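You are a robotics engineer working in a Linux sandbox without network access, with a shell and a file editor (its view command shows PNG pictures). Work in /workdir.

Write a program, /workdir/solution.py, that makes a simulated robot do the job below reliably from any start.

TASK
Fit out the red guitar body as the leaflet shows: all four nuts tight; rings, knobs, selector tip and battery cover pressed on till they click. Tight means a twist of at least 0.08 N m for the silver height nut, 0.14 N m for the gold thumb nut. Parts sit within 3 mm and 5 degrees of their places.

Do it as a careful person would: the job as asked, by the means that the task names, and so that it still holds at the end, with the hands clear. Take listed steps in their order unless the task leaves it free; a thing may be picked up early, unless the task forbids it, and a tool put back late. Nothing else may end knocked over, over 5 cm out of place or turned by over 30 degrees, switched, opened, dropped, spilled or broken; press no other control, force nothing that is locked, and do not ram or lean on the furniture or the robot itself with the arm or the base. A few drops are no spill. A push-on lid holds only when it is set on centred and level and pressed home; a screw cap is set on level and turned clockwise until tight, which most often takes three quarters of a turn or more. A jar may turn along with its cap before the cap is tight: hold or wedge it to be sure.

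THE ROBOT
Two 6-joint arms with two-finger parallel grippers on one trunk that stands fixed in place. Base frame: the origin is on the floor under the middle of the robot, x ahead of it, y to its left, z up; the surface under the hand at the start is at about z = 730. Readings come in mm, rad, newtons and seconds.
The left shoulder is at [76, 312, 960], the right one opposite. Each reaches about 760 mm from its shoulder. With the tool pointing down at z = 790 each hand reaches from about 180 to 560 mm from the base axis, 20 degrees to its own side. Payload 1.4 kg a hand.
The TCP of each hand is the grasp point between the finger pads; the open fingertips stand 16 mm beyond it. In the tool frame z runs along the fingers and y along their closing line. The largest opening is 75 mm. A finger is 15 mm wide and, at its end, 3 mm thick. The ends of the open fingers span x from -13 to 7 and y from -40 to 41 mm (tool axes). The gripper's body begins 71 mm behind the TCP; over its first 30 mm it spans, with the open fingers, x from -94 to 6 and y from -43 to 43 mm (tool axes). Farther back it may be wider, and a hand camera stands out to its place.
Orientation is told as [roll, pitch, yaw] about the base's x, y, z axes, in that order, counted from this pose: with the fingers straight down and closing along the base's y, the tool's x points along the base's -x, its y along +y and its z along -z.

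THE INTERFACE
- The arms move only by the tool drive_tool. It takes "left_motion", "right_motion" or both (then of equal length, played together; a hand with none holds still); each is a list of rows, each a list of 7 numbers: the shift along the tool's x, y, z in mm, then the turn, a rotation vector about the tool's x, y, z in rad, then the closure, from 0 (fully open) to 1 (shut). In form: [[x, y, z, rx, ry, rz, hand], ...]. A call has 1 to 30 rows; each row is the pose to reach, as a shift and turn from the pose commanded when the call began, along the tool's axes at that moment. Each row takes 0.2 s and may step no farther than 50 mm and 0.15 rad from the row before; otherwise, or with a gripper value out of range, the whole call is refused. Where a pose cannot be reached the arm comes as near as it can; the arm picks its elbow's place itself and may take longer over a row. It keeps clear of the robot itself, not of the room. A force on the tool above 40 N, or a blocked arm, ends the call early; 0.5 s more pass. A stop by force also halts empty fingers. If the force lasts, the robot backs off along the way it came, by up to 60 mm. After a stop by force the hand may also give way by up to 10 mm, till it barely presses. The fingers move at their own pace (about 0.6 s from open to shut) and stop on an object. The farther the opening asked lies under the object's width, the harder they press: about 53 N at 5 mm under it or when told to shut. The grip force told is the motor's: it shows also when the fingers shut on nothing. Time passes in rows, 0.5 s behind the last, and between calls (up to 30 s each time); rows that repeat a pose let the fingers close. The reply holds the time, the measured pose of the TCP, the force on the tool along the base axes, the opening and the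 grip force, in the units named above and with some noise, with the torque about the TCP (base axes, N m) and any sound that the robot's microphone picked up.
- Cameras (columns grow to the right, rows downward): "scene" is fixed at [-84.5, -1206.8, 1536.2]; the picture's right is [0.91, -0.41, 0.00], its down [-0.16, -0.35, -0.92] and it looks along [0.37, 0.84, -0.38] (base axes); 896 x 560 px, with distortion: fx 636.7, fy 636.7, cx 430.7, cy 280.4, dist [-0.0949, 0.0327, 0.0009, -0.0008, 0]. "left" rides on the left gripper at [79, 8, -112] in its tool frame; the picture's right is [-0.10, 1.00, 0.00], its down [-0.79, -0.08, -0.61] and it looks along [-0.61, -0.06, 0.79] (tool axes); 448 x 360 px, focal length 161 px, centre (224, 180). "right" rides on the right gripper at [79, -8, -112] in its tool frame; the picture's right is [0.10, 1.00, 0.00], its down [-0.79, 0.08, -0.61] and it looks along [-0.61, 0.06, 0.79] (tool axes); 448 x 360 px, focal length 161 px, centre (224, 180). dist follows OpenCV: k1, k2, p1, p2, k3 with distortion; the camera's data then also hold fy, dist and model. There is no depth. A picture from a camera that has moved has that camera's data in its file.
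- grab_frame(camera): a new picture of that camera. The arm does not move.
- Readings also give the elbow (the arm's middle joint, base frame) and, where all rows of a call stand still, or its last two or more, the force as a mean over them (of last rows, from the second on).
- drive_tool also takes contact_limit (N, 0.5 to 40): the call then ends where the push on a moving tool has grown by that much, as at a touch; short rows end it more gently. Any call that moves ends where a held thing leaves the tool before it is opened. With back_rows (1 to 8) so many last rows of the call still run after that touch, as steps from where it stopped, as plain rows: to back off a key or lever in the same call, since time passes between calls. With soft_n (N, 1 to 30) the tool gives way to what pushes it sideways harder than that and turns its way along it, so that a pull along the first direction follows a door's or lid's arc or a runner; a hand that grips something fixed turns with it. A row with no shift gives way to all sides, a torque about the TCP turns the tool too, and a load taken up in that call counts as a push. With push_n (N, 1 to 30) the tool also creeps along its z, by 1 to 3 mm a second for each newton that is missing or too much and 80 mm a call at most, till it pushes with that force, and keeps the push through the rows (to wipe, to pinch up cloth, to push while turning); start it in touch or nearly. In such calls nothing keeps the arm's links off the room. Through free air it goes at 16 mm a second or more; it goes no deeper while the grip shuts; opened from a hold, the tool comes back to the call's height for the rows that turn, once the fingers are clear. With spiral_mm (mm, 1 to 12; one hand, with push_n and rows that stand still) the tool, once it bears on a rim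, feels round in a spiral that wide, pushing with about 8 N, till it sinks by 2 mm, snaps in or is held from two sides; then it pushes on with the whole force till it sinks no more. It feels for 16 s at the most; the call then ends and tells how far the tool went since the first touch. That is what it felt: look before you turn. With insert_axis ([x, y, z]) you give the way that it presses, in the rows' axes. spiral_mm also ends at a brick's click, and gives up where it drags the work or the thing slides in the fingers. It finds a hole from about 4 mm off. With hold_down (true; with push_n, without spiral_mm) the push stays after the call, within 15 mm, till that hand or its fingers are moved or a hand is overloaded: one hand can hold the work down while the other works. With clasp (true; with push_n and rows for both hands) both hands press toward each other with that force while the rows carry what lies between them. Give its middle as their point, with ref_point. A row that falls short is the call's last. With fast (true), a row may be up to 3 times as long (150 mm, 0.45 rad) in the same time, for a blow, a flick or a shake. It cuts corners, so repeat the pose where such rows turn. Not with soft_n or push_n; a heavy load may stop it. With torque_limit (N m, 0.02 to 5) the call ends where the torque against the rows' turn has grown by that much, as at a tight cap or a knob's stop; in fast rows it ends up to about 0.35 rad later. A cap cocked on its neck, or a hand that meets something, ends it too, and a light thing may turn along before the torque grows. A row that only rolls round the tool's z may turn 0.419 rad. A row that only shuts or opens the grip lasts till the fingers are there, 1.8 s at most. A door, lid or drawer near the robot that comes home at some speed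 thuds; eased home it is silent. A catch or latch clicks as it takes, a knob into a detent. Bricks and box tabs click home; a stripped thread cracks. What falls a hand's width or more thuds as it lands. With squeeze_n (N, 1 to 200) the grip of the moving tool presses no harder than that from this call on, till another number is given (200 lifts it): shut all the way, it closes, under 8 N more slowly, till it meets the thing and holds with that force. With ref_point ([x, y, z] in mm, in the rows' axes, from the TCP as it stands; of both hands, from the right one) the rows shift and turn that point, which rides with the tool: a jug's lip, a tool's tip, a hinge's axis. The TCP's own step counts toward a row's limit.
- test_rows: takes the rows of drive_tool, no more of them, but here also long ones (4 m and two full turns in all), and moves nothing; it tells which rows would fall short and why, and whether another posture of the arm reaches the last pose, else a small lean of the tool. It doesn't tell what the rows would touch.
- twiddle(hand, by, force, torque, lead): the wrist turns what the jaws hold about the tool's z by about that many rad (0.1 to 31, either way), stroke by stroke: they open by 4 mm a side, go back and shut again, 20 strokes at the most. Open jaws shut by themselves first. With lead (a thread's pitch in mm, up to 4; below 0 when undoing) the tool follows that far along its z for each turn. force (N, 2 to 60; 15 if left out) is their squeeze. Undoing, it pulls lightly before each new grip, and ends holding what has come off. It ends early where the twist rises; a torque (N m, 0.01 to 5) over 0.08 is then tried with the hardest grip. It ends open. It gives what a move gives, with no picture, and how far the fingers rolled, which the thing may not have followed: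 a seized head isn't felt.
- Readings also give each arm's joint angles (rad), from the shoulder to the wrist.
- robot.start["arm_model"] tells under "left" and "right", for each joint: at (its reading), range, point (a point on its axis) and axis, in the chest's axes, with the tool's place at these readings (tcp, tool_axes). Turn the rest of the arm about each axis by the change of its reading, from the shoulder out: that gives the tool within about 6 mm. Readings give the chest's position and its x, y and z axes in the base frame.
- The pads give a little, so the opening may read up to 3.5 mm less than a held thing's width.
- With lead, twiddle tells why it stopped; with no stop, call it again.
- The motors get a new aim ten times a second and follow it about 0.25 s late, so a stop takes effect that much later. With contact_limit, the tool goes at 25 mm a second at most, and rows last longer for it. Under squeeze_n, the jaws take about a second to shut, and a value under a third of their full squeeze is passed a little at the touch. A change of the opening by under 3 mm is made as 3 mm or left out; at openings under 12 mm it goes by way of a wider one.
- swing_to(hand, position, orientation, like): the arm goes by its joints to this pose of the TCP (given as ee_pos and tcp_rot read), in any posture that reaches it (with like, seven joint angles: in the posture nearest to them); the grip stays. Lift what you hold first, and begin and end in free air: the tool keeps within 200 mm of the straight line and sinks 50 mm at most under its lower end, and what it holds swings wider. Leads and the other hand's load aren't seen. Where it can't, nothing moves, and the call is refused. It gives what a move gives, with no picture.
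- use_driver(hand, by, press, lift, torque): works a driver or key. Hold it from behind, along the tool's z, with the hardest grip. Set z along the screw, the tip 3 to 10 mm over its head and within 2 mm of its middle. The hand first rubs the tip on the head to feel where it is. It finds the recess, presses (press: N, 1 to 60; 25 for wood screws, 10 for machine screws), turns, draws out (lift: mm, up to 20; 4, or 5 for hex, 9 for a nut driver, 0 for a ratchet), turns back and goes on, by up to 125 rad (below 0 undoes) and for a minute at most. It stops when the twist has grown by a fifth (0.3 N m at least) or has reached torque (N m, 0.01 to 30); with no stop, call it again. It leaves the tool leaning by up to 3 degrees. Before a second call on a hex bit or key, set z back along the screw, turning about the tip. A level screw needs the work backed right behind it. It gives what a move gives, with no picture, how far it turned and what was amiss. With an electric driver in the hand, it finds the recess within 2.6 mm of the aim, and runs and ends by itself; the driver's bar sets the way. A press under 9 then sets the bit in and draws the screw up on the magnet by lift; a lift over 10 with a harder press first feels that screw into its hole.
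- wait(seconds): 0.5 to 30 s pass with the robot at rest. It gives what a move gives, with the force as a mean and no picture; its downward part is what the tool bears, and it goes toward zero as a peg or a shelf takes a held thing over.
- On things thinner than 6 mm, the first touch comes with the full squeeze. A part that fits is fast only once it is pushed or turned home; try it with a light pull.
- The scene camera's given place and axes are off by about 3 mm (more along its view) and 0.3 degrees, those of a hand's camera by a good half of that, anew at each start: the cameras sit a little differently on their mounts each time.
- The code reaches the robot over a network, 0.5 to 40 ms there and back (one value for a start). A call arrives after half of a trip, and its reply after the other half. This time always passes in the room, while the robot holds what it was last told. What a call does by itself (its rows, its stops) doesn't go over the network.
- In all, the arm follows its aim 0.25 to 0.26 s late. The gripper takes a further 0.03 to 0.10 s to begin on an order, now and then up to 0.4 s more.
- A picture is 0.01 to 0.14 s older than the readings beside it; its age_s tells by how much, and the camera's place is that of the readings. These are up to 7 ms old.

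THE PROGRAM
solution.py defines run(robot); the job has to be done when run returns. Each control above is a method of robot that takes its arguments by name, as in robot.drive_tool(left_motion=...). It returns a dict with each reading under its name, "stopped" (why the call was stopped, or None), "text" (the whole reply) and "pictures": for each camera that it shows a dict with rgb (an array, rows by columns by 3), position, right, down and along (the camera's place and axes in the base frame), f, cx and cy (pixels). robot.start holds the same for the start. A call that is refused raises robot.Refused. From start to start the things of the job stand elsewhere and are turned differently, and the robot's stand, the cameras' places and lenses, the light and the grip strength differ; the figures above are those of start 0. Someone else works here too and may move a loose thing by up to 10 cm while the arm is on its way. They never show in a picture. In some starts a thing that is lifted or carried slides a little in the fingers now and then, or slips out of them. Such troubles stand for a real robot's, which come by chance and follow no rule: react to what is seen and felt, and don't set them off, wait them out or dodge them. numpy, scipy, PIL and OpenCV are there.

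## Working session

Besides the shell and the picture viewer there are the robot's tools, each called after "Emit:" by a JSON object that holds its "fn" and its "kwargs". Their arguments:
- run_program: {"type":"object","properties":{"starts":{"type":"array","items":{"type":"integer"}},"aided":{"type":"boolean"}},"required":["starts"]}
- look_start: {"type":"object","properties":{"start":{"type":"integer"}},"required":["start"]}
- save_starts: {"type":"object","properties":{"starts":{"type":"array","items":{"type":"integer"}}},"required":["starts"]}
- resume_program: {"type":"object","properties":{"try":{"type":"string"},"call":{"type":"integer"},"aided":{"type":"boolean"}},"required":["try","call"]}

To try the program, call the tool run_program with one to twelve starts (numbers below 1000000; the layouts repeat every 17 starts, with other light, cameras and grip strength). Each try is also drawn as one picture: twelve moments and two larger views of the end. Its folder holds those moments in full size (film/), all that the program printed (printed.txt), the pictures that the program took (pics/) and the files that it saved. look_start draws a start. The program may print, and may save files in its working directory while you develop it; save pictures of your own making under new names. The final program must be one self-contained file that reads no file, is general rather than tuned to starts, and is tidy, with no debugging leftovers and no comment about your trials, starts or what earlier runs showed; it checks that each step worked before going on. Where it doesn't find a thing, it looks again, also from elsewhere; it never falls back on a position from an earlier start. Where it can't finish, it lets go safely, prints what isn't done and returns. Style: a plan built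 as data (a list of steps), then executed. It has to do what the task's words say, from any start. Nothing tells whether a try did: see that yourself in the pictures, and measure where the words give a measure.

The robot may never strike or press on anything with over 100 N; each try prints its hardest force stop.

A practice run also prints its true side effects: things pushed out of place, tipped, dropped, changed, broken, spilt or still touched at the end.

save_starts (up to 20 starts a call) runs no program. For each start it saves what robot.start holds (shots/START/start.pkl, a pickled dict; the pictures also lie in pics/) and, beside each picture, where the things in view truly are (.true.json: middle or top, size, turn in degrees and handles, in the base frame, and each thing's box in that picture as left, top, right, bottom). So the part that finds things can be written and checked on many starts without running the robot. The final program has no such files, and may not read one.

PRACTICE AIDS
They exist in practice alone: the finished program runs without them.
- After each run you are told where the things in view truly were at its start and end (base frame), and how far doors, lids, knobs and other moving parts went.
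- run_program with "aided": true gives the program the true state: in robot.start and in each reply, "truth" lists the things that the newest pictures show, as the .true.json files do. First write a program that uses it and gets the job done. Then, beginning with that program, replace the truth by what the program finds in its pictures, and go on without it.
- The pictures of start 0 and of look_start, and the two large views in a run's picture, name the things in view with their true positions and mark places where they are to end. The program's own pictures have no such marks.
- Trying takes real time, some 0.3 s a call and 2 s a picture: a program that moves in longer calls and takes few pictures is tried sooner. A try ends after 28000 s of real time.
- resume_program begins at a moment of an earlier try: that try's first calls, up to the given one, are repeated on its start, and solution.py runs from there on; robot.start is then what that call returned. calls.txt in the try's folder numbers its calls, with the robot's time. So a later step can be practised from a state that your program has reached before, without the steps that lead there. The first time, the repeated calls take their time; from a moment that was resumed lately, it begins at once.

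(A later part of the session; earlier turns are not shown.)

```bash
cd /workdir && sed -n 1,330p dev/70_act.py
```

```text
# ---------------------------------------------------------------- handling the parts

HOVER = 42.0  # how far over a grasp the hand takes its last look
NUT_TURNS = 6  # from the first thread to the stop
FREE_TWIST = 0.17  # about the most (N m) that the joints' friction adds to the twist that is read
OFFSETS = np.stack(np.meshgrid(*[np.arange(-8, 8.1, 0.25)] * 2), -1)  # by which a load may miss its hole
SIDE_VIEWS = ((-30, 0, 230, 0.3, 0.9, 0), (-60, 0, 210, 0.1, 1.5, 0.3), (0, -30, 210, 0.6, 0.4, -0.3),
              (-40, 0, 200, 0, -0.5, 0.3), (-30, 0, 220, 0.4, -1.4, -0.1), (-60, -20, 190, 0.7, -0.3, 0.1))
SURVEY = ((0, -190), (220, -140), (430, -140), (430, 90), (240, 90), (60, 140))  # mirrored for the left hand
BEHIND = np.array([(-90, 150, -40), (30, 120, -33), (130, 135, -33)], float)  # where the body may hide a part


class Bench:
    """The two hands, what is known of the parts, and the skills to handle them."""

    def __init__(self, robot):
        self.hands = [Hand(robot, side) for side in ("left", "right")]
        self.parts, self.busy, self.chart, self.bare = [], None, None, Ground([])
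        self.body_marks = {name: (shape, np.eye(4)) for name, shape in {**POCKETS, "posts": POSTS}.items()}
        self.trying, self.failed = None, []  # tool poses
        self.doubts = []  # the kinds and places that a close look did not bear out
        self.set_down = []  # the poses in which plain parts were left on the board

    @property
    def clicks(self):
        return sum(hand.clicks for hand in self.hands)

    def ground(self, part):
        """Everything but this part, what else it may have been taken for, and mere glimpses on the body."""
        def counts(other):
            near = np.linalg.norm(other.place - part.place) < 0.6 * (other.kind.girth + part.kind.girth)
            same = near and (other.kind is RING) == (part.kind is RING) or other.kind is part.kind and part.kind.count == 1
            return other.fitted or not (same or other.seen_at > 0 and other.place[2] > 0)

        return Ground([other for other in self.parts if other is not part and counts(other)], self.failed)

    def loosen(self, board, body):
        for hand in self.hands:
            hand.geometry.loosen(board, body)

    def use(self, hand):
        """Get the other hand out of the way."""
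        if self.busy not in (None, hand):
            self.busy.travel(PARKED, 0)
        self.busy = hand

    # Looking

    def screens(self):
        return FIXTURES + [(part.kind.shape, part.pose) for part in self.parts if part.fitted]

    def marks(self, body=np.eye(4)):
        return [(shape, body @ T) for shape, T in self.body_marks.values()]

    def look(self, hand):
        """A picture that puts the hand into the frame of the board."""
        view, geometry, screens = hand.look(), hand.geometry, self.screens()
        body = learn_from(hand, view, self.marks(), screens, on_body=True)
        learn_from(hand, view, BOARD_MARKS, screens)
        marks = BOARD_MARKS + ([] if body is None else self.marks(geometry.marks(True)))
        result = fit([view], marks, np.eye(4), geometry.doubt(hand.q, hand.lag), (3, 2), screens=screens)
        if result.score > 0.5 and result.amount > 20:
            hand.align(view, result.pose)
        return view

    def look_at_body(self, hand):
        """A picture that puts the hand into the frame of the body, which may just have been pushed."""
        self.loosen(0, 0.7)
        view, geometry, screens = hand.look(), hand.geometry, self.screens()
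        body, expected = learn_from(hand, view, self.marks(), screens, on_body=True), geometry.marks(True)
        cov = geometry.doubt(hand.q, hand.lag, on_body=True) + BODY_PLAY
        hand.align(view, expected if body is None else fit([view], self.marks(), body, cov, (3, 2), expected, screens).pose)
        return view

    def watch(self, hand, keep=None):
        """Look, and bring the list of the loose parts, but for one to keep, in line with what is seen."""
        view = self.look(hand)
        self.chart.add(view, self.screens())
        earlier, self.parts = self.parts, [part for part in self.parts if part.fitted or part is keep]
        for kind in KINDS:
            taken = [part.place for part in self.parts if part.kind is kind]
            spare = min(2, sum(other is kind for other, _ in self.doubts))
            for spot in self.chart.spots(kind, taken, kind.count - len(taken) + spare):
                same = [part for part in earlier if part.kind is kind and part not in self.parts
                        and np.linalg.norm((part.place - spot)[:2]) < 14 + 0.3 * kind.radius]
                part = same[0] if same else Part(kind, resting(kind, np.eye(3), spot))
                self.parts.append(part)
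                self.follow(part, view, spot)
        return view

    def follow(self, part, view, spot):
        """Find the pose of a part that was charted at a spot anew, if it is seen from much nearer, or has been moved."""
        kind, distance = part.kind, np.linalg.norm(view.eye - spot)
        nearer, astray = distance < 0.75 * part.seen_at, np.linalg.norm((part.place - spot)[:2]) > 6 + 0.1 * kind.radius
        if distance < 330 and view.shows(spot[None] + 7 * Z, 12)[0]:
            likeness = Likeness(kind, [view], spot)
            if nearer or astray and likeness.of(part.pose) < 0.2:
                pose = locate(kind, [view], self.bare, spot, False)
                if nearer or likeness.of(pose) > 0.4:
                    say(f"    {kind.name} has moved from {part.place} to {pose[:3, 3]}") if not nearer else None
                    part.pose, part.seen_at = self.right_way(kind, pose), distance

    def face(self, hand, target, distance, *angles, close=False):
        """Turn a hand's camera on a spot; False if the arm can't. A close look may come low, and sees round the body."""
        target = np.array(target, float)
        goal = hand.reachable_gaze(target, distance, *angles, floor=target[2] + 45 if close else SAFE_Z)
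        if goal is not None:
            self.use(hand)
            hand.opening = FULL_OPENING
            hand.travel(hand.peek(goal, target + 3 * Z) if close else goal, 4)
        return goal is not None

    def watch_spot(self, hand, *how, **options):
        return self.watch(hand) if self.face(hand, *how, **options) else None

    def survey(self, hand, turn=0.0):
        for x, y in SURVEY:
            self.watch_spot(hand, (-hand.chain.mirror * x, y, BOARD_Z - BODY_Z), 240, 0.1, turn)

    def start_up(self):
        """Let each arm learn where it truly is over the body, and find the parts."""
        for hand in sorted(self.hands, key=lambda hand: hand.q[0]):
            hand.travel(PARKED, 0)
        for hand in self.hands:
            self.use(hand)
            hand.relax()
            hand.geometry.fit_mount([hand.robot.start["pictures"][hand.side]], FULL_OPENING)
            find_body(hand, BOARD_MARKS + self.marks())
            hand.ground, self.chart = self.bare, self.chart or Chart(self.bare, hand.geometry.body)
            for x, y, *how in SIDE_VIEWS:
                self.watch_spot(hand, (x, y, 0), *how)
            self.survey(hand)

    def nearest_hand(self, place):
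        return min(self.hands, key=lambda hand: np.linalg.norm(place - hand.shoulder) - 60 * (hand is self.busy))

    def find(self, kind, near=None):
        """A loose part of this kind; if none is known, the bench is searched again from other sides."""
        def doubts(part):
            return sum(other is kind and np.linalg.norm(place - part.place) < 30 for other, place in self.doubts)

        for turn in (0.9, -0.9, 0.0, None):
            loose = [part for part in self.parts if part.kind is kind and not part.fitted and doubts(part) < 4]
            if loose:
                return min(loose, key=lambda part: doubts(part) + (0 if near is None else min(np.linalg.norm(part.place - near) / 60, 1.5)))
            if turn is not None:
                say(f"  searching for the {kind.name}")
                self.chart.weight *= 0.1
                self.doubts = []
                for hand in sorted(self.hands, key=lambda hand: hand is not self.busy):
                    self.watch_spot(hand, (-40, 0, 0), 220, 0.1, turn)
                    self.survey(hand, turn)
                for spot in BEHIND:
                    self.watch_spot(self.nearest_hand(spot), spot, 200, 0.0, turn, close=True)
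        raise Trouble(f"no {kind.name} was found")

    def right_way(self, kind, pose):
        """A plain part is taken to lie as it was set down; else to be upright, or to have toppled off a step."""
        place, axis = pose[:3, 3], pose[:3, 2]
        top = axis[2] + 0.02 * (self.bare.height((place - 25 * axis)[:2]) - self.bare.height((place + 25 * axis)[:2]))
        top += sum(4 * T[:3, 2] @ axis for T in self.set_down if np.linalg.norm(T[:3, 3] - place) < 45)
        return pose @ OVER if kind.plain and top < 0 else pose

    def examine(self, part, views, ground):
        """Find a loose part's pose in these views; False unless they all show it there."""
        kind = part.kind
        pose = self.right_way(kind, locate(kind, views, ground, part.place))
        likeness = np.array([Likeness(kind, [view], pose[:3, 3]).of(pose) for view in views])
        edges = np.array([fit([view], kind.shape, pose, spread(0.5, 0.01), (2,)).score for view in views])
        shown = ((likeness > max(0.15, 0.3 * likeness.max())) | (edges > 0.5)).all()
        shown &= (likeness + 2 * np.maximum(edges - 0.6, 0)).max() > 0.15
        shown &= kind.gilt[0] <= max(gilding(kind, view, pose) for view in views) <= kind.gilt[1]
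        note(tag="examine", kind=kind.name, spot=part.place.copy(), pose=pose, shown=shown, views=[(view.n, view.pose, view.tool) for view in views], parts=[(other.kind.name, other.pose) for other in self.parts if other.fitted])
        part.pose, part.seen_at = (pose, 0) if shown else (part.pose, 200)
        say(f"  seen {likeness.round(2).tolist()} {edges.round(2).tolist()} {pose[:3, 3]} T{np.degrees(angle(pose[:3, 2], Z)):.0f} {against_truth(self.busy, Part(kind, pose))}")
        return shown

    # Taking and setting down

    def sight(self, step, goal, near, move_cost):
        """Look at a loose part from aside and from over it; gives the part and the move that takes it."""
        kind, hand, blocked = step.kind, None, 0
        for turn in (0.8, -0.8, 0.0) * 3:
            part = self.find(kind, near)
            if hand is None or np.linalg.norm(part.place - near) > 60:
                hand = self.nearest_hand(part.place)
            near, move = part.place, None
            views = [self.watch_spot(hand, near, 175, 0.0, turn, close=True)]
            if views[0] is None:
                self.chart.forget(kind, near, kind.radius + 20)
                self.parts.remove(part)
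            for _ in range(4):
                ground, planned = self.ground(part), part.pose
                if part not in self.parts:
                    break
                if not self.examine(part, views[-3:], ground):
                    if len(views) == 1 or not self.examine(part, views[-1:], ground):
                        self.doubts.append((kind, near))
                        break
                    del views[:-1]
                pose = kind.nearest(part.pose, planned)
                if move and apart(pose, planned, 25) < 2.5:
                    move.tool = pose @ inv(planned) @ move.tool
                    return part, move
                earlier, move = move, plan_move(self.hands, ground, part, step, goal, hand, move_cost)
                if move is None:
                    blocked += 1
                    if blocked % 2 == 0:
                        near = self.slide(part)
                    break
                if move.hand is not hand:
                    hand = move.hand
                    break
                if earlier and apart(earlier.tool, move.tool) < 20:
                    return part, move
                hand.opening, self.trying = ground.opening(hand.geometry, move.tool, move.width), move.tool
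                hand.travel(raised(move.tool, HOVER), 3)
                views.append(self.watch(hand, part))
        raise Trouble(f"no way was found to take the {kind.name}")

    def touch(self, hand, tool, look):
        """Set shut fingers on a thing."""
        self.use(hand)
        hand.opening, self.trying = 0.0, tool
        hand.travel(raised(tool, HOVER), 3)
        look(hand)
        hand.settle(raised(tool, 12), 1.5)
        hand.glide(tool)

    def slide(self, part):
        """Draw a part that can't be taken where it lies over the bench; gives where it should be then."""
        plan = plan_slide(self.hands, self.ground(part), part)
        if plan is None:
            raise Trouble(f"there is no room to take the {part.kind.name}")
        shift, hand, tool = plan
        say(f"  slide by {shift} {hand.side} tilt {np.degrees(angle(tool[:3, 2], -Z)):.0f}")
        self.touch(hand, tool, self.look)
        for share in np.linspace(0, 1, int(np.linalg.norm(shift) / 40) + 2):
            miss = hand.glide(frame(share * shift) @ tool, 4 * (0.5 * unit(share * shift) - Z), shake=())
            say(f"    miss {miss[:3]} {reading(hand)}")
        hand.rise(HOVER)
        self.chart.forget(part.kind, part.place, part.kind.radius + 25)
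        part.pose, part.seen_at = frame(shift) @ part.pose, np.inf
        self.chart.expect(part)
        self.watch_spot(hand, part.place, 230)
        return part.place

    def pick(self, part, move):
        hand, self.trying = move.hand, move.tool
        hand.opening = self.ground(part).opening(hand.geometry, move.tool, move.width)
        miss = hand.come_down(move.tool, 20, 1.5)
        say(f"  {hand.side} tilt {np.degrees(angle(move.tool[:3, 2], -Z)):.0f} final {move.final} opening {hand.opening:.0f} miss {miss[:3]}")
        if np.linalg.norm(miss) > 4:
            raise Trouble(f"the fingers did not get round the {part.kind.name}")
        hand.grip(0, squeeze_n=200)
        say(f"  width {hand.width} of {move.width}")
        if not -3.6 < hand.width - move.width < 2.5 or hand.width < 1:
            raise Trouble(f"the {part.kind.name} did not lie between the fingers as planned")
        hand.load, hand.hold = part, inv(move.tool) @ part.pose
        hand.hold[::2, 3] = (inv(hand.pose) @ part.pose)[::2, 3]
        hand.grasp = hand.hold
        self.set_down = [T for T in self.set_down if np.linalg.norm(T[:3, 3] - part.place) > 45]
        self.chart.forget(part.kind, part.place, part.kind.radius + 25)
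        hand.rise(35)
        self.trying = None
        self.refit_load(hand, self.look(hand))

    def refit_load(self, hand, view):
        """Bring the hold up to date with a picture; gives how far the load has moved in the fingers."""
        part, start, R = hand.load, view.tool @ hand.hold, view.tool[:3, :3]
        sight = unit(start[:3, 3] - view.eye)
        cov = in_axes(R, spread([1.2, 0.5, 1.2], [0.01, 0.02, 0.015]))
        cov[:3, :3] -= 0.9 * np.outer(cov[:3, :3] @ sight, cov[:3, :3] @ sight) / (sight @ cov[:3, :3] @ sight)
        result = fit([view], part.kind.shape, start, cov, (4, 3, 2), view.tool @ hand.grasp)
        likeness, steps = Likeness(part.kind, [view], start[:3, 3]), RANDOM.normal(size=(300, 2))
        slid = evolve(likeness, Rotation.from_rotvec(steps[:, :1] * 0.15 * R[:, 1]).as_matrix() @ start[:3, :3],
                      start[:3, 3] + steps[:, 1:] * 4 * Z, 1.5 * Z, 0.06 * R[:, 1], (1.2, 1.2, 0.5, 0.5, 0.5), along=True)
        other = fit([view], part.kind.shape, slid, cov, (2, 2))
        gain = likeness.of(other.pose) - likeness.of(result.pose)
        if gain > 0.15 and other.score > result.score + 0.08 and other.found > 1.2 * result.found:
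            result, hand.grasp = other, inv(view.tool) @ other.pose
        moved = apart(start, result.pose, part.kind.radius)
        note(tag="load", twist=twist_to(hand.hold, inv(view.tool) @ result.pose), score=result.score, pose=result.pose, view=view.pose, kind=part.kind.name)
        if result.score > 0.3:
            hand.hold = inv(view.tool) @ result.pose
        part.pose = view.tool @ hand.hold
        say(f"    load {result.score:.2f} found {result.found:.0f}/{other.found:.0f} value {likeness.of(result.pose):.2f} gain {gain:.2f} moved {moved:.1f} {against_truth(hand, part)}")
        return moved

    def put(self, hand, target, drop=4):
        """Set the load down on the bench, aslant if it has to be and will fall upright."""
        part = hand.load
        kind, ground = part.kind, self.ground(part)
        spot = np.r_[target[:2, 3], ground.height(target[:2, 3])]
        slants = np.linspace(-1, 1, 17) * kind.topple * (target[2, 2] > 0.9)
        turns = [target @ alike @ frame(R=rot(slant * hand.hold[1, :3])) for slant in slants for alike in kind.alike]
        tools = np.array([resting(kind, T[:3, :3], spot) for T in turns]) @ inv(hand.hold)
        cost, lift = pose_costs(hand, ground, tools, hand.width, drop, spare=0.02)
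        cost += 5 * np.abs(slants).repeat(len(kind.alike))
        if not np.isfinite(cost.min()):
            raise Trouble(f"the {kind.name} can't be set down in this hold")
        tool = raised(tools[cost.argmin()], lift[cost.argmin()])
        hand.travel(raised(tool, HOVER), 3)
        self.watch(hand, part)
        if self.ground(part).height(apply(tool @ hand.hold, kind.skin)[:, :2]).max() > spot[2] + 1:
            raise Trouble(f"the place to set the {kind.name} down was taken")
        self.trying = tool
        hand.settle(raised(tool, 14), 2.5)
        miss = hand.glide(tool)
        say(f"  put at {spot} tilt {np.degrees(angle(tool[:3, 2], -Z)):.0f} slant {np.degrees(slants[cost.argmin() // len(kind.alike)]):.0f} lift {lift[cost.argmin()]:.1f} miss {miss[:3]}")
        if miss[2] > 6:
            hand.rise(HOVER)
            raise Trouble(f"something was in the way of setting the {kind.name} down")
        part.pose, part.seen_at, self.trying = resting(kind, target[:3, :3], spot), np.inf, None
        self.let_go(hand)
        self.set_down += [part.pose] * kind.plain
        self.chart.expect(part)
        hand.rise(HOVER)
        self.watch(hand)
        return spot

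    def let_go(self, hand):
        part, hand.load = hand.load, None
        for opening in (hand.width + 5, self.ground(part).opening(hand.geometry, hand.pose, hand.width + 1)):
            hand.grip(opening)

    def fetch(self, step, goal):
        """Take a part in a hold in which it can be fitted, setting it down between holds if need be; gives the hand."""
```

```bash
cd /workdir && sed -n 330,620p dev/70_act.py; cat exp/rec.py exp/full.py
```

```text
        """Take a part in a hold in which it can be fitted, setting it down between holds if need be; gives the hand."""
        near = None
        for moves in range(7):
            part, move = self.sight(step, goal, near, MOVE_COST * (1 + moves))
            self.pick(part, move)
            if move.final:
                return move.hand
            near = self.put(move.hand, move.target)
        raise Trouble(f"no good hold of the {step.kind.name} was found")

    def recover(self):
        """After a trouble, rise clear, and set a part that is still held down on the bench."""
        hand = self.busy
        hand.relax()
        self.loosen(1.5, 1.5)
        if hand.load and hand.width < 1:
            say("  lost the load")
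            self.parts.remove(hand.load)
            hand.load = None
        elif self.trying is not None:
            self.failed.append(self.trying)
        place, self.trying = hand.pose[:3, 3], None
        if hand.load is None and hand.opening == 0:
            hand.grip(hand.width + 2 * LEAST_ROOM, squeeze_n=200)
        with contextlib.suppress(Trouble):
            hand.rise(max(-hand.headroom(hand.pose), 5))
        if hand.load is None:
            self.watch_spot(hand, [*place[:2], BOARD_Z - BODY_Z], 230)
            return
        self.refit_load(hand, self.look(hand))
        kind = hand.load.kind
        targets = self.ground(hand.load).rests(kind, hand.geometry.body, kind.lies)
        targets = sorted(targets, key=lambda T: np.linalg.norm(T[:3, 3] - place) - 300 * T[2, 2])
        for drop, target in itertools.product((4, 15), targets):
            with contextlib.suppress(Trouble):
                if hand.load:
                    self.put(hand, target, drop)

    # Fitting

    def refit_base(self, hand, view, part):
        cov = spread([1.0, 1.0, 0.3], [0.003, 0.003, 0.02]) + hand.geometry.doubt(hand.q, hand.lag, part.place)
        starts = [frame(shift * X) @ part.pose for shift in (0, -3, 3, -6, 6)]
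        result = max((fit([view], part.kind.shape, start, cov, (3, 2, 2), screens=self.screens()) for start in starts),
                     key=lambda result: result.found * np.exp(-0.5 * (apart(result.pose, part.pose) / 25) ** 2))
        note(tag="fit", score=result.score, pose=result.pose, view=view.pose, kind=part.kind.name)
        say(f"    base {result.score:.2f} {result.pose[:3, 3]}")
        return result.pose if result.score > 0.4 else part.pose

    def insert(self, hand, step, base):
        """Bring the load over its place and dab it on the rim, each time where the hole most likely is, till it sinks in."""
        part = hand.load
        tools = step.goal(base) @ part.kind.placings @ inv(hand.hold)
        cost, lift = pose_costs(hand, self.ground(part), tools, hand.width, step.drop + 1, spare=0.02)
        if not np.isfinite(cost.min()):
            raise Trouble(f"the {part.kind.name} can't be brought to its place in this hold")
        tool, lift = tools[cost.argmin()], lift[cost.argmin()]
        goal, self.trying = tool @ hand.hold, tool
        say(f"  fitting at tilt {np.degrees(angle(tool[:3, 2], -Z)):.0f} lift {lift:.1f}")

        def aim():
            view = self.look_at_body(hand)
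            moved = self.refit_load(hand, view)
            shift = self.refit_base(hand, view, base) @ inv(base.pose) if base else np.eye(4)
            return frame(apply(shift, goal[:3, 3]), levelled(shift, 0)[:3, :3] @ goal[:3, :3]) @ inv(hand.hold), moved

        top, enough, jams, clicks = step.entry, min(0.6 * step.entry, 5.0), 0, self.clicks
        shallow = top < 6  # such a part is known to be in only by its click, or against the rim's height as it was felt
        hand.travel(raised(tool, top + 24), 3)
        hand.settle(raised(aim()[0], top + 11), 2)
        belief = fresh = hole_chances(unit(goal[:3, 3] - apply(tool, hand.geometry.mount[:3, 3])))
        for attempt in range(22):
            tool, moved = aim()
            belief = fresh if moved > 2.5 else belief
            feeling = shallow and not step.clicks and attempt == 0
            offset = 4.5 * unit(tool[:2, 1]) if feeling else OFFSETS.reshape(-1, 2)[cv2.GaussianBlur(belief, (0, 0), 3).argmax()]
            landed, now = self.dab(hand, tool, offset, top)
            say(f"  dab {attempt} aim {offset} top {top:.1f} landed {landed} now {now}")
            entered = now[2] < top - enough and np.linalg.norm(now[:2]) < 9 and not feeling
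            if entered and part.kind.plain:
                hand.wiggle()
                say(f"    then {hand.pose[2, 3] - tool[2, 3]:.1f}")
                if hand.pose[2, 3] - tool[2, 3] < min(top - step.entry - step.thread / 2, -1):
                    self.reject(hand, hand.hold)
            if step.clicks and self.clicks == clicks and (entered or shallow):
                hand.press(step.clicks)
            if self.clicks > clicks:
                return
            jams += entered and not (shallow and step.clicks)
            if entered and not step.clicks and (self.sink(hand, tool, lift) or jams > 1):
                return
            belief = belief * (1 - 0.6 * np.exp(-(((OFFSETS - landed[:2]) ** 2).sum(-1) / 1.2 ** 2) ** 2))
            top = now[2] if feeling else max(top, min(now[2], top + 2))
            hand.glide(raised(hand.pose, tool[2, 3] + top + 9 - hand.pose[2, 3]), shake=())
            if jams > 4:
                break
        raise Trouble(f"the {part.kind.name} did not go in")

    def reject(self, hand, hold):
        """Give up a nut that has slid past its thread: it is held upside down."""
        hand.hold = hand.grasp = hold @ OVER
        hand.load.fitted, hand.load.turned, self.trying = False, 0.0, None
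        raise Trouble(f"the {hand.load.kind.name} found no thread that way up")

    def dab(self, hand, tool, offset, top):
        """Come down on one spot and stir; gives where the tool landed and where it got to, from its goal."""
        hand.settle(hand.over(frame(tool[:3, 3] + [*offset, top], tool[:3, :3]), 8), 1.0)
        clicks = self.clicks
        hand.dip(hand.pose[2, 3] - tool[2, 3] - top + 5)
        landed = now = twist_to(tool, hand.pose)[:3]
        for _ in range(4):
            if now[2] < top - 6 or self.clicks > clicks:
                break
            hand.wiggle()
            before, now = now, twist_to(tool, hand.pose)[:3]
            if before[2] - now[2] < 0.7:
                break
        return landed, now

    def sink(self, hand, tool, lift):
        """Lower a load that has entered its hole, as far as the fingers can follow; False if it sticks."""
        goal = frame([*hand.pose[:2, 3], tool[2, 3] + lift], tool[:3, :3])
        left = hand.glide(raised(goal, -1.5))[2] - 1.5 if hand.pose[2, 3] > goal[2, 3] + 2 else 0
        for force in (2, 4, 6, 8):
            say(f"  sink left {left:.1f} {reading(hand)}")
            if left < 1.5:
                break
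            hand.wiggle(force, 4)
            left = hand.pose[2, 3] - goal[2, 3]
        return left < 4

    def place(self, step):
        """Fetch a part, put it in its place, press it on if it is to click, and let go; gives the part."""
        base = next((part for part in self.parts if part.fitted and part.kind is step.on), None)
        hand = self.fetch(step, step.goal(base))
        self.doubts = []
        part, clicks = hand.load, self.clicks
        try:
            self.insert(hand, step, base)
        except Trouble:
            if not step.clicks or self.clicks <= clicks:
                raise
        part.pose = step.goal(base) if step.kind.round else step.kind.nearest(step.goal(base), hand.pose @ hand.hold)
        part.seat, part.fitted, self.trying = frame(step.seat), True, None
        self.let_go(hand)
        hand.rise(HOVER)
        return part

    def inspect(self, part, home):
        """Where a part truly sits that should be at home, from one view or, in doubt, from more; None if it is not there."""
        hand, kind, views = self.busy, part.kind, []
        for turn in (None, 1.2, -1.2):
            if turn is None or self.face(hand, home[:3, 3], 150, 0.2, turn):
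                views.append(self.look_at_body(hand))
                seated = fit(views, kind.shape, home, spread([1, 1, 0.5], [0.005, 0.005, 0.02]), (3, 2, 2), home, self.screens())
                others = [fit(views, kind.shape, raised(home, high), spread([1, 1, 4], [0.05, 0.05, 0.02]), (3, 2, 2), home,
                              self.screens()) for high in (3, 7, 12)]
                other = max(others, key=lambda result: result.found)
                best = other if other.score > seated.score + 0.1 and other.found > 1.15 * seated.found else seated
                note(tag="fit", score=best.score, pose=best.pose, view=views[-1].pose, kind=kind.name)
                say(f"  inspect {seated.score:.2f}/{other.score:.2f} found {seated.found:.0f}/{other.found:.0f} like {Likeness(kind, views, home[:3, 3]).of(best.pose):.2f} off {twist_to(home, best.pose) * [1, 1, 1, 57, 57, 57]} {truth_only(hand, part)}")
                if best.score > 0.4 and sits(kind, best.pose, home):
                    break
        return best.pose if best.score > 0.4 or Likeness(kind, views, home[:3, 3]).of(best.pose) > 0 else None

    def poke(self, part, side):
        """Press on a part's top, toward this side, with shut fingers."""
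        point = top_of(part, side)
        _, hand, tool = plan_touch(self.hands, self.ground(part), point)
        if hand is not None:
            say(f"  poke at {point} {hand.side} tilt {np.degrees(angle(tool[:3, 2], -Z)):.0f}")
            self.touch(hand, tool, self.look_at_body)
            hand.wiggle(5, 2)
            say(f"    felt {hand.pose[2, 3] - tool[2, 3]:.1f}")
            hand.rise(HOVER)
            hand.grip(40)

    def make_sure(self, part, step):
        """See that a part that has not clicked sits in its place; if not, help it down, or give it up as loose."""
        home = part.pose
        for side in (0 * X, X, -X, None):
            pose = home if step.clicks or part.turned else self.inspect(part, home)
            if pose is not None and sits(part.kind, pose, home):
                if step.covers:
                    part.pose = levelled(pose, home[2, 3])
                    self.body_marks[step.covers] = (part.kind.shape, part.pose)
                return
            if pose is None or side is None:
                break
            uphill = unit(-pose[:3, 2] * [1, 1, 0] + 0.05 * side) * (pose[2, 2] < 0.997 or side.any())
            part.pose = pose
            try:
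                self.poke(part, 0.6 * part.kind.radius * uphill)
            finally:
                part.pose = home
        self.parts.remove(part)
        raise Trouble(f"the {part.kind.name} did not come to sit in its place")

    def tighten(self, nut, step):
        """Screw a nut down, stroke by stroke, till it resists with more than its twist in two grips running."""
        plan = plan_stroke(self.hands, self.ground(nut), nut)
        if plan is None:
            raise Trouble(f"no way was found to turn the {nut.kind.name}")
        hand, tool, arc = plan
        centre, width, whole = nut.seat[:3, 3], nut.kind.pinches[0].width, 2 * np.pi * NUT_TURNS
        self.use(hand)
        hand.opening, self.trying = width + 2 * NUT_ROOM, tool
        hand.travel(raised(tool, HOVER), 3)
        say(f"  strokes {hand.side} tilt {np.degrees(angle(tool[:3, 2], -Z)):.0f} turn {np.degrees(arc):.0f}")
        nut.turned, firm_grips = min(nut.turned, whole), 0
        for stroke in range(int(1.3 * whole / arc) + 4):
            if stroke % 3 == 0 or nut.turned > whole - 0.5:
                self.look_at_body(hand)
            high = step.thread * max(0, 1 - (nut.turned + arc / 2) / whole)
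            start, nut.pose = raised(tool, high), raised(nut.seat, high)
            miss = hand.come_down(start, 13, 1.8)
            if np.linalg.norm(miss) > 5:
                raise Trouble(f"the fingers did not get round the {nut.kind.name}")
            hand.grip(0, squeeze_n=200)
            say(f"    miss {miss} w {hand.width} {truth_only(hand, nut)}")
            if abs(hand.width - width + 1.3) > 2.6:
                raise Trouble(f"the {nut.kind.name} was not between the fingers")
            made, firm = self.stroke(hand, nut, start, arc, step.twist, firm_grips)
            firm_grips = firm_grips + 1 if firm else 0
            hand.grip(width + 2 * NUT_ROOM)
            end = about(centre, -made) @ raised(start, 18)
            hand.glide(end, shake=(), step=8)
            if firm_grips >= (2 if nut.turned > 0.97 * whole else 4):
                hand.rise(HOVER - 18)
                self.loosen(1.0, 2.0)
                nut.pose, self.trying = nut.seat, None
                pose = None if nut.turned > 0.97 * whole else self.inspect(nut, nut.seat)
                if pose is None or pose[2, 3] < centre[2] + 2.5:
                    return
                raise Trouble(f"the {nut.kind.name} stuck before it was down")
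            hand.circle(end, centre, made)
        self.tug(hand, nut, tool)
        raise Trouble(f"the {nut.kind.name} did not come tight")

    def tug(self, hand, nut, tool):
        """Pull lightly on a nut that turns freely, and reject it if it comes up."""
        hand.come_down(tool, 13, 1.8)
        opening = hand.opening
        hand.grip(0)
        hold, low = inv(hand.pose) @ nut.seat, hand.pose[2, 3]
        hand.rise(12)
        say(f"  tug {hand.pose[2, 3] - low:.1f} w {hand.width}")
        if hand.pose[2, 3] > low + 7 and hand.width > nut.kind.girth:
            hand.load = nut
            self.reject(hand, hold)
        hand.relax()
        hand.grip(opening)

    def stroke(self, hand, nut, start, arc, twist, wary):
        """Turn a gripped nut, in small steps near its stop; gives how far, and whether it resisted with the twist."""
        centre, width, made = nut.seat[:3, 3], hand.width, 0.0
        limit = np.percentile(nut.twists + 5 * [FREE_TWIST], 85) + twist + 0.06
        while made < arc - 0.1 and abs(hand.width - width) < 2:
            free = 2 * np.pi * NUT_TURNS - 1.0 - nut.turned
            slipping = abs(hand.width - width) > 0.6
            piece = min(0.2 if wary or slipping else np.clip(free, 0.2, 1.4), arc - made)
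            felt = hand.circle(about(centre, -made) @ start, centre, -piece, 2.0)
            made, nut.turned = made + piece, nut.turned + piece
            say(f"    turned {nut.turned / 2 / np.pi:.2f} twist {felt:.2f} of {limit:.2f} w {hand.width} off {twist_to(about(centre, -made) @ start, hand.pose) * [1, 1, 1, 57, 57, 57]}")
            if felt > limit:
                return made, True
            if free > 1.4:
                nut.twists.append(felt)
        return made, False


def hole_chances(sight):
    """How likely each offset is to meet a hole; pictures are least sure along their line of sight."""
    def bell(across, along):
        cov = across ** 2 * np.eye(2) + along ** 2 * np.outer(sight[:2], sight[:2])
        return np.exp(-0.5 * (OFFSETS @ np.linalg.inv(cov) * OFFSETS).sum(-1))

    return bell(1.1, 1.2) + 0.06 * bell(2.5, 2.5) + 0.25 * bell(0.9, 5.5)


def sits(kind, pose, home):
    miss = twist_to(home, pose)
    return np.linalg.norm(miss[:3] * [0.7, 0.7, 1]) < 2.8 and np.linalg.norm(miss[3:]) < max(0.07, 2.2 / kind.radius)


import pickle, time, traceback, collections
LOG = collections.deque(maxlen=40); SEEN = {}; OUT = []
np.set_printoptions(suppress=True, precision=1, linewidth=200)
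class TimeUp(BaseException): pass
def record(entry):
    if not OUT: OUT.append(open('log.pkl', 'wb'))
    LOG.append(entry); pickle.dump(entry, OUT[0])
class Rec:
    "records every call"
    def __init__(s, robot):
        s.r, s.start, s.Refused, s.n, s.truth, s.t = robot, robot.start, robot.Refused, 0, robot.start.get('truth'), 0
        record(dict(call='start', start=robot.start))
    def __getattr__(s, name):
        def call(**kw):
            if time.time() - T0 > CAP: raise TimeUp
            rep = getattr(s.r, name)(**kw); s.n += 1; s.t = rep.get('t', s.t)
            if rep.get('truth'): s.truth = rep['truth']
            keep = dict(rep)
            if name == 'grab_frame':
                for t in rep.get('truth') or []: SEEN[(t['name'], tuple(np.round(np.array(t['centre']) / 8)))] = t
            else: keep.pop('truth', None)
            if keep.get('pictures'): keep['pictures'] = {c: {**p, 'rgb': cv2.imencode('.png', np.ascontiguousarray(p['rgb']), [cv2.IMWRITE_PNG_COMPRESSION, 1])[1]} for c, p in keep['pictures'].items()}
            record(dict(n=s.n, call=name, args=kw, reply=keep))
            return rep
        return call
def note(**kw):
    if kw.get('tag') == 'text':
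        if 'heard' in kw['text']: say('    ' + kw['text'][kw['text'].index('heard'):][:60])
    elif kw.get('tag') == 'view': kw['view'].n = BENCH[0].hands[0].robot.n
    else: record(dict(call='note', **kw))
def dump(robot, hands):
    record(dict(call='geo', geo={h.side: {k: v for k, v in h.geometry.__dict__.items() if k != 'chain'} for h in hands})); OUT[0].flush()
CAP = 4200; T0 = time.time(); real_run = run; BENCH = []
_init = Bench.__init__
def _new(self, robot): _init(self, robot); BENCH.append(self)
Bench.__init__ = _new
NAMES = {'black guitar pickup': BLACK_PICKUP, 'silver guitar pickup': SILVER_PICKUP, 'silver guitar bridge': BRIDGE, 'gold tailpiece': TAILPIECE, 'silver control plate': PLATE, 'pickup selector': SELECTOR, 'blue preamp battery': BATTERY, 'cream pickup ring': RING, 'silver height nut': HEIGHT_NUT, 'gold thumb nut': THUMB_NUT, 'black control knob': KNOB, 'orange selector tip': TIP, 'black battery cover': COVER}
def say(text): open('say.txt', 'a').write(text + '\n'); note(tag='say', text=text)
def extra(text): return ' | '.join(l for l in text.split('\n') if not l.startswith(('left_', 'right_', 'chest', 'head', 't:', 'left joints', 'right joints', 'truth')))[:300]
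def reading(hand):
    r = hand.reply; s = hand.side
    return 'z %.1f F %s w %.1f' % (hand.pose[2, 3], r[s + '_ft_force'], hand.width)
def _true(hand, part):
    b = hand.geometry.body; B = frame([1.35, .9, 0]) @ inv(frame([467 + 50 * round((b[0, 3] - 467) / 50), 42 + 50 * round((b[1, 3] - 42) / 50), 778], rot(-np.pi / 2 * Z)))
    ts = [(apply(B, t['centre']), t) for t in hand.robot.truth or [] if NAMES.get(t['name']) is part.kind]
    return min(ts, key=lambda a: np.linalg.norm(a[0] - part.place)) if ts else (None, None)
def against_truth(hand, part):
    p, t = _true(hand, part)
    return '' if t is None else 'err %s trueT %s' % (part.place - p, t.get('tilt'))
def truth_only(hand, part):
    if not hand.robot.start.get('truth'): return ''
    p, t = _true(hand, part)
    return '' if t is None else 'true %s yaw %s T %s' % (p, t['yaw'], t.get('tilt'))
def known_parts(bench):
    seen = SEEN; dump(None, bench.hands)
    h = bench.hands[0]; keep = h.robot.truth; h.robot.truth = list(seen.values()); out = []
    for p in bench.parts:
        q, t = _true(h, p)
        if t is not None and np.linalg.norm(q - p.place) > 8: out.append('%s off %.0f' % (p.kind.name, np.linalg.norm(q - p.place)))
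    h.robot.truth = keep
    return 'body %s known %d %s' % (h.geometry.body[:2, 3], len(bench.parts), out)
def run(robot):
    robot = Rec(robot)
    try: real_run(robot)
    except Exception: say(traceback.format_exc()); print('CRASH')
    except TimeUp: say('TIME UP'); print('TIME UP')
    say('end t %.0f call %d real %.0f cpu %.0f' % (robot.t, robot.n, time.time() - T0, time.process_time()))
    dump(robot, BENCH[0].hands)
def last_stroke():
    e = [e for e in LOG if e['call'] == 'drive_tool'][-1]; r = e['reply']; side = 'left' if 'left_motion' in e['args'] else 'right'
    return 'Tz %s F %s' % (r[side + '_wrist_torque'][2], r[side + '_ft_force'])
def last_stop():
    for e in list(LOG)[::-1][:14]:
        if e['call'] == 'drive_tool' and (e['reply']['stopped'] or 'out of reach' in e['reply']['text']): return extra(e['reply']['text'])
    return ''
FAILED, BUGS = [], []
_do_step = do_step
def do_step(bench, step):
    robot = bench.hands[0].robot
    say(f"{step.kind.name} t {robot.t:.0f} call {robot.n} real {time.time() - T0:.0f} cpu {time.process_time():.0f}"); dump(robot, bench.hands)
    if step.on in FAILED: return
    try: return _do_step(bench, step)
    except Trouble as error: say(f'  FAILED {error}'); print('FAILED', step.kind.name)
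    except Exception:
        say('  BUG ' + traceback.format_exc()[-700:]); print('BUG', step.kind.name); BUGS.append(1)
        if len(BUGS) > 1: raise
        with contextlib.suppress(Trouble): bench.recover()
    FAILED.append(step.kind)
```

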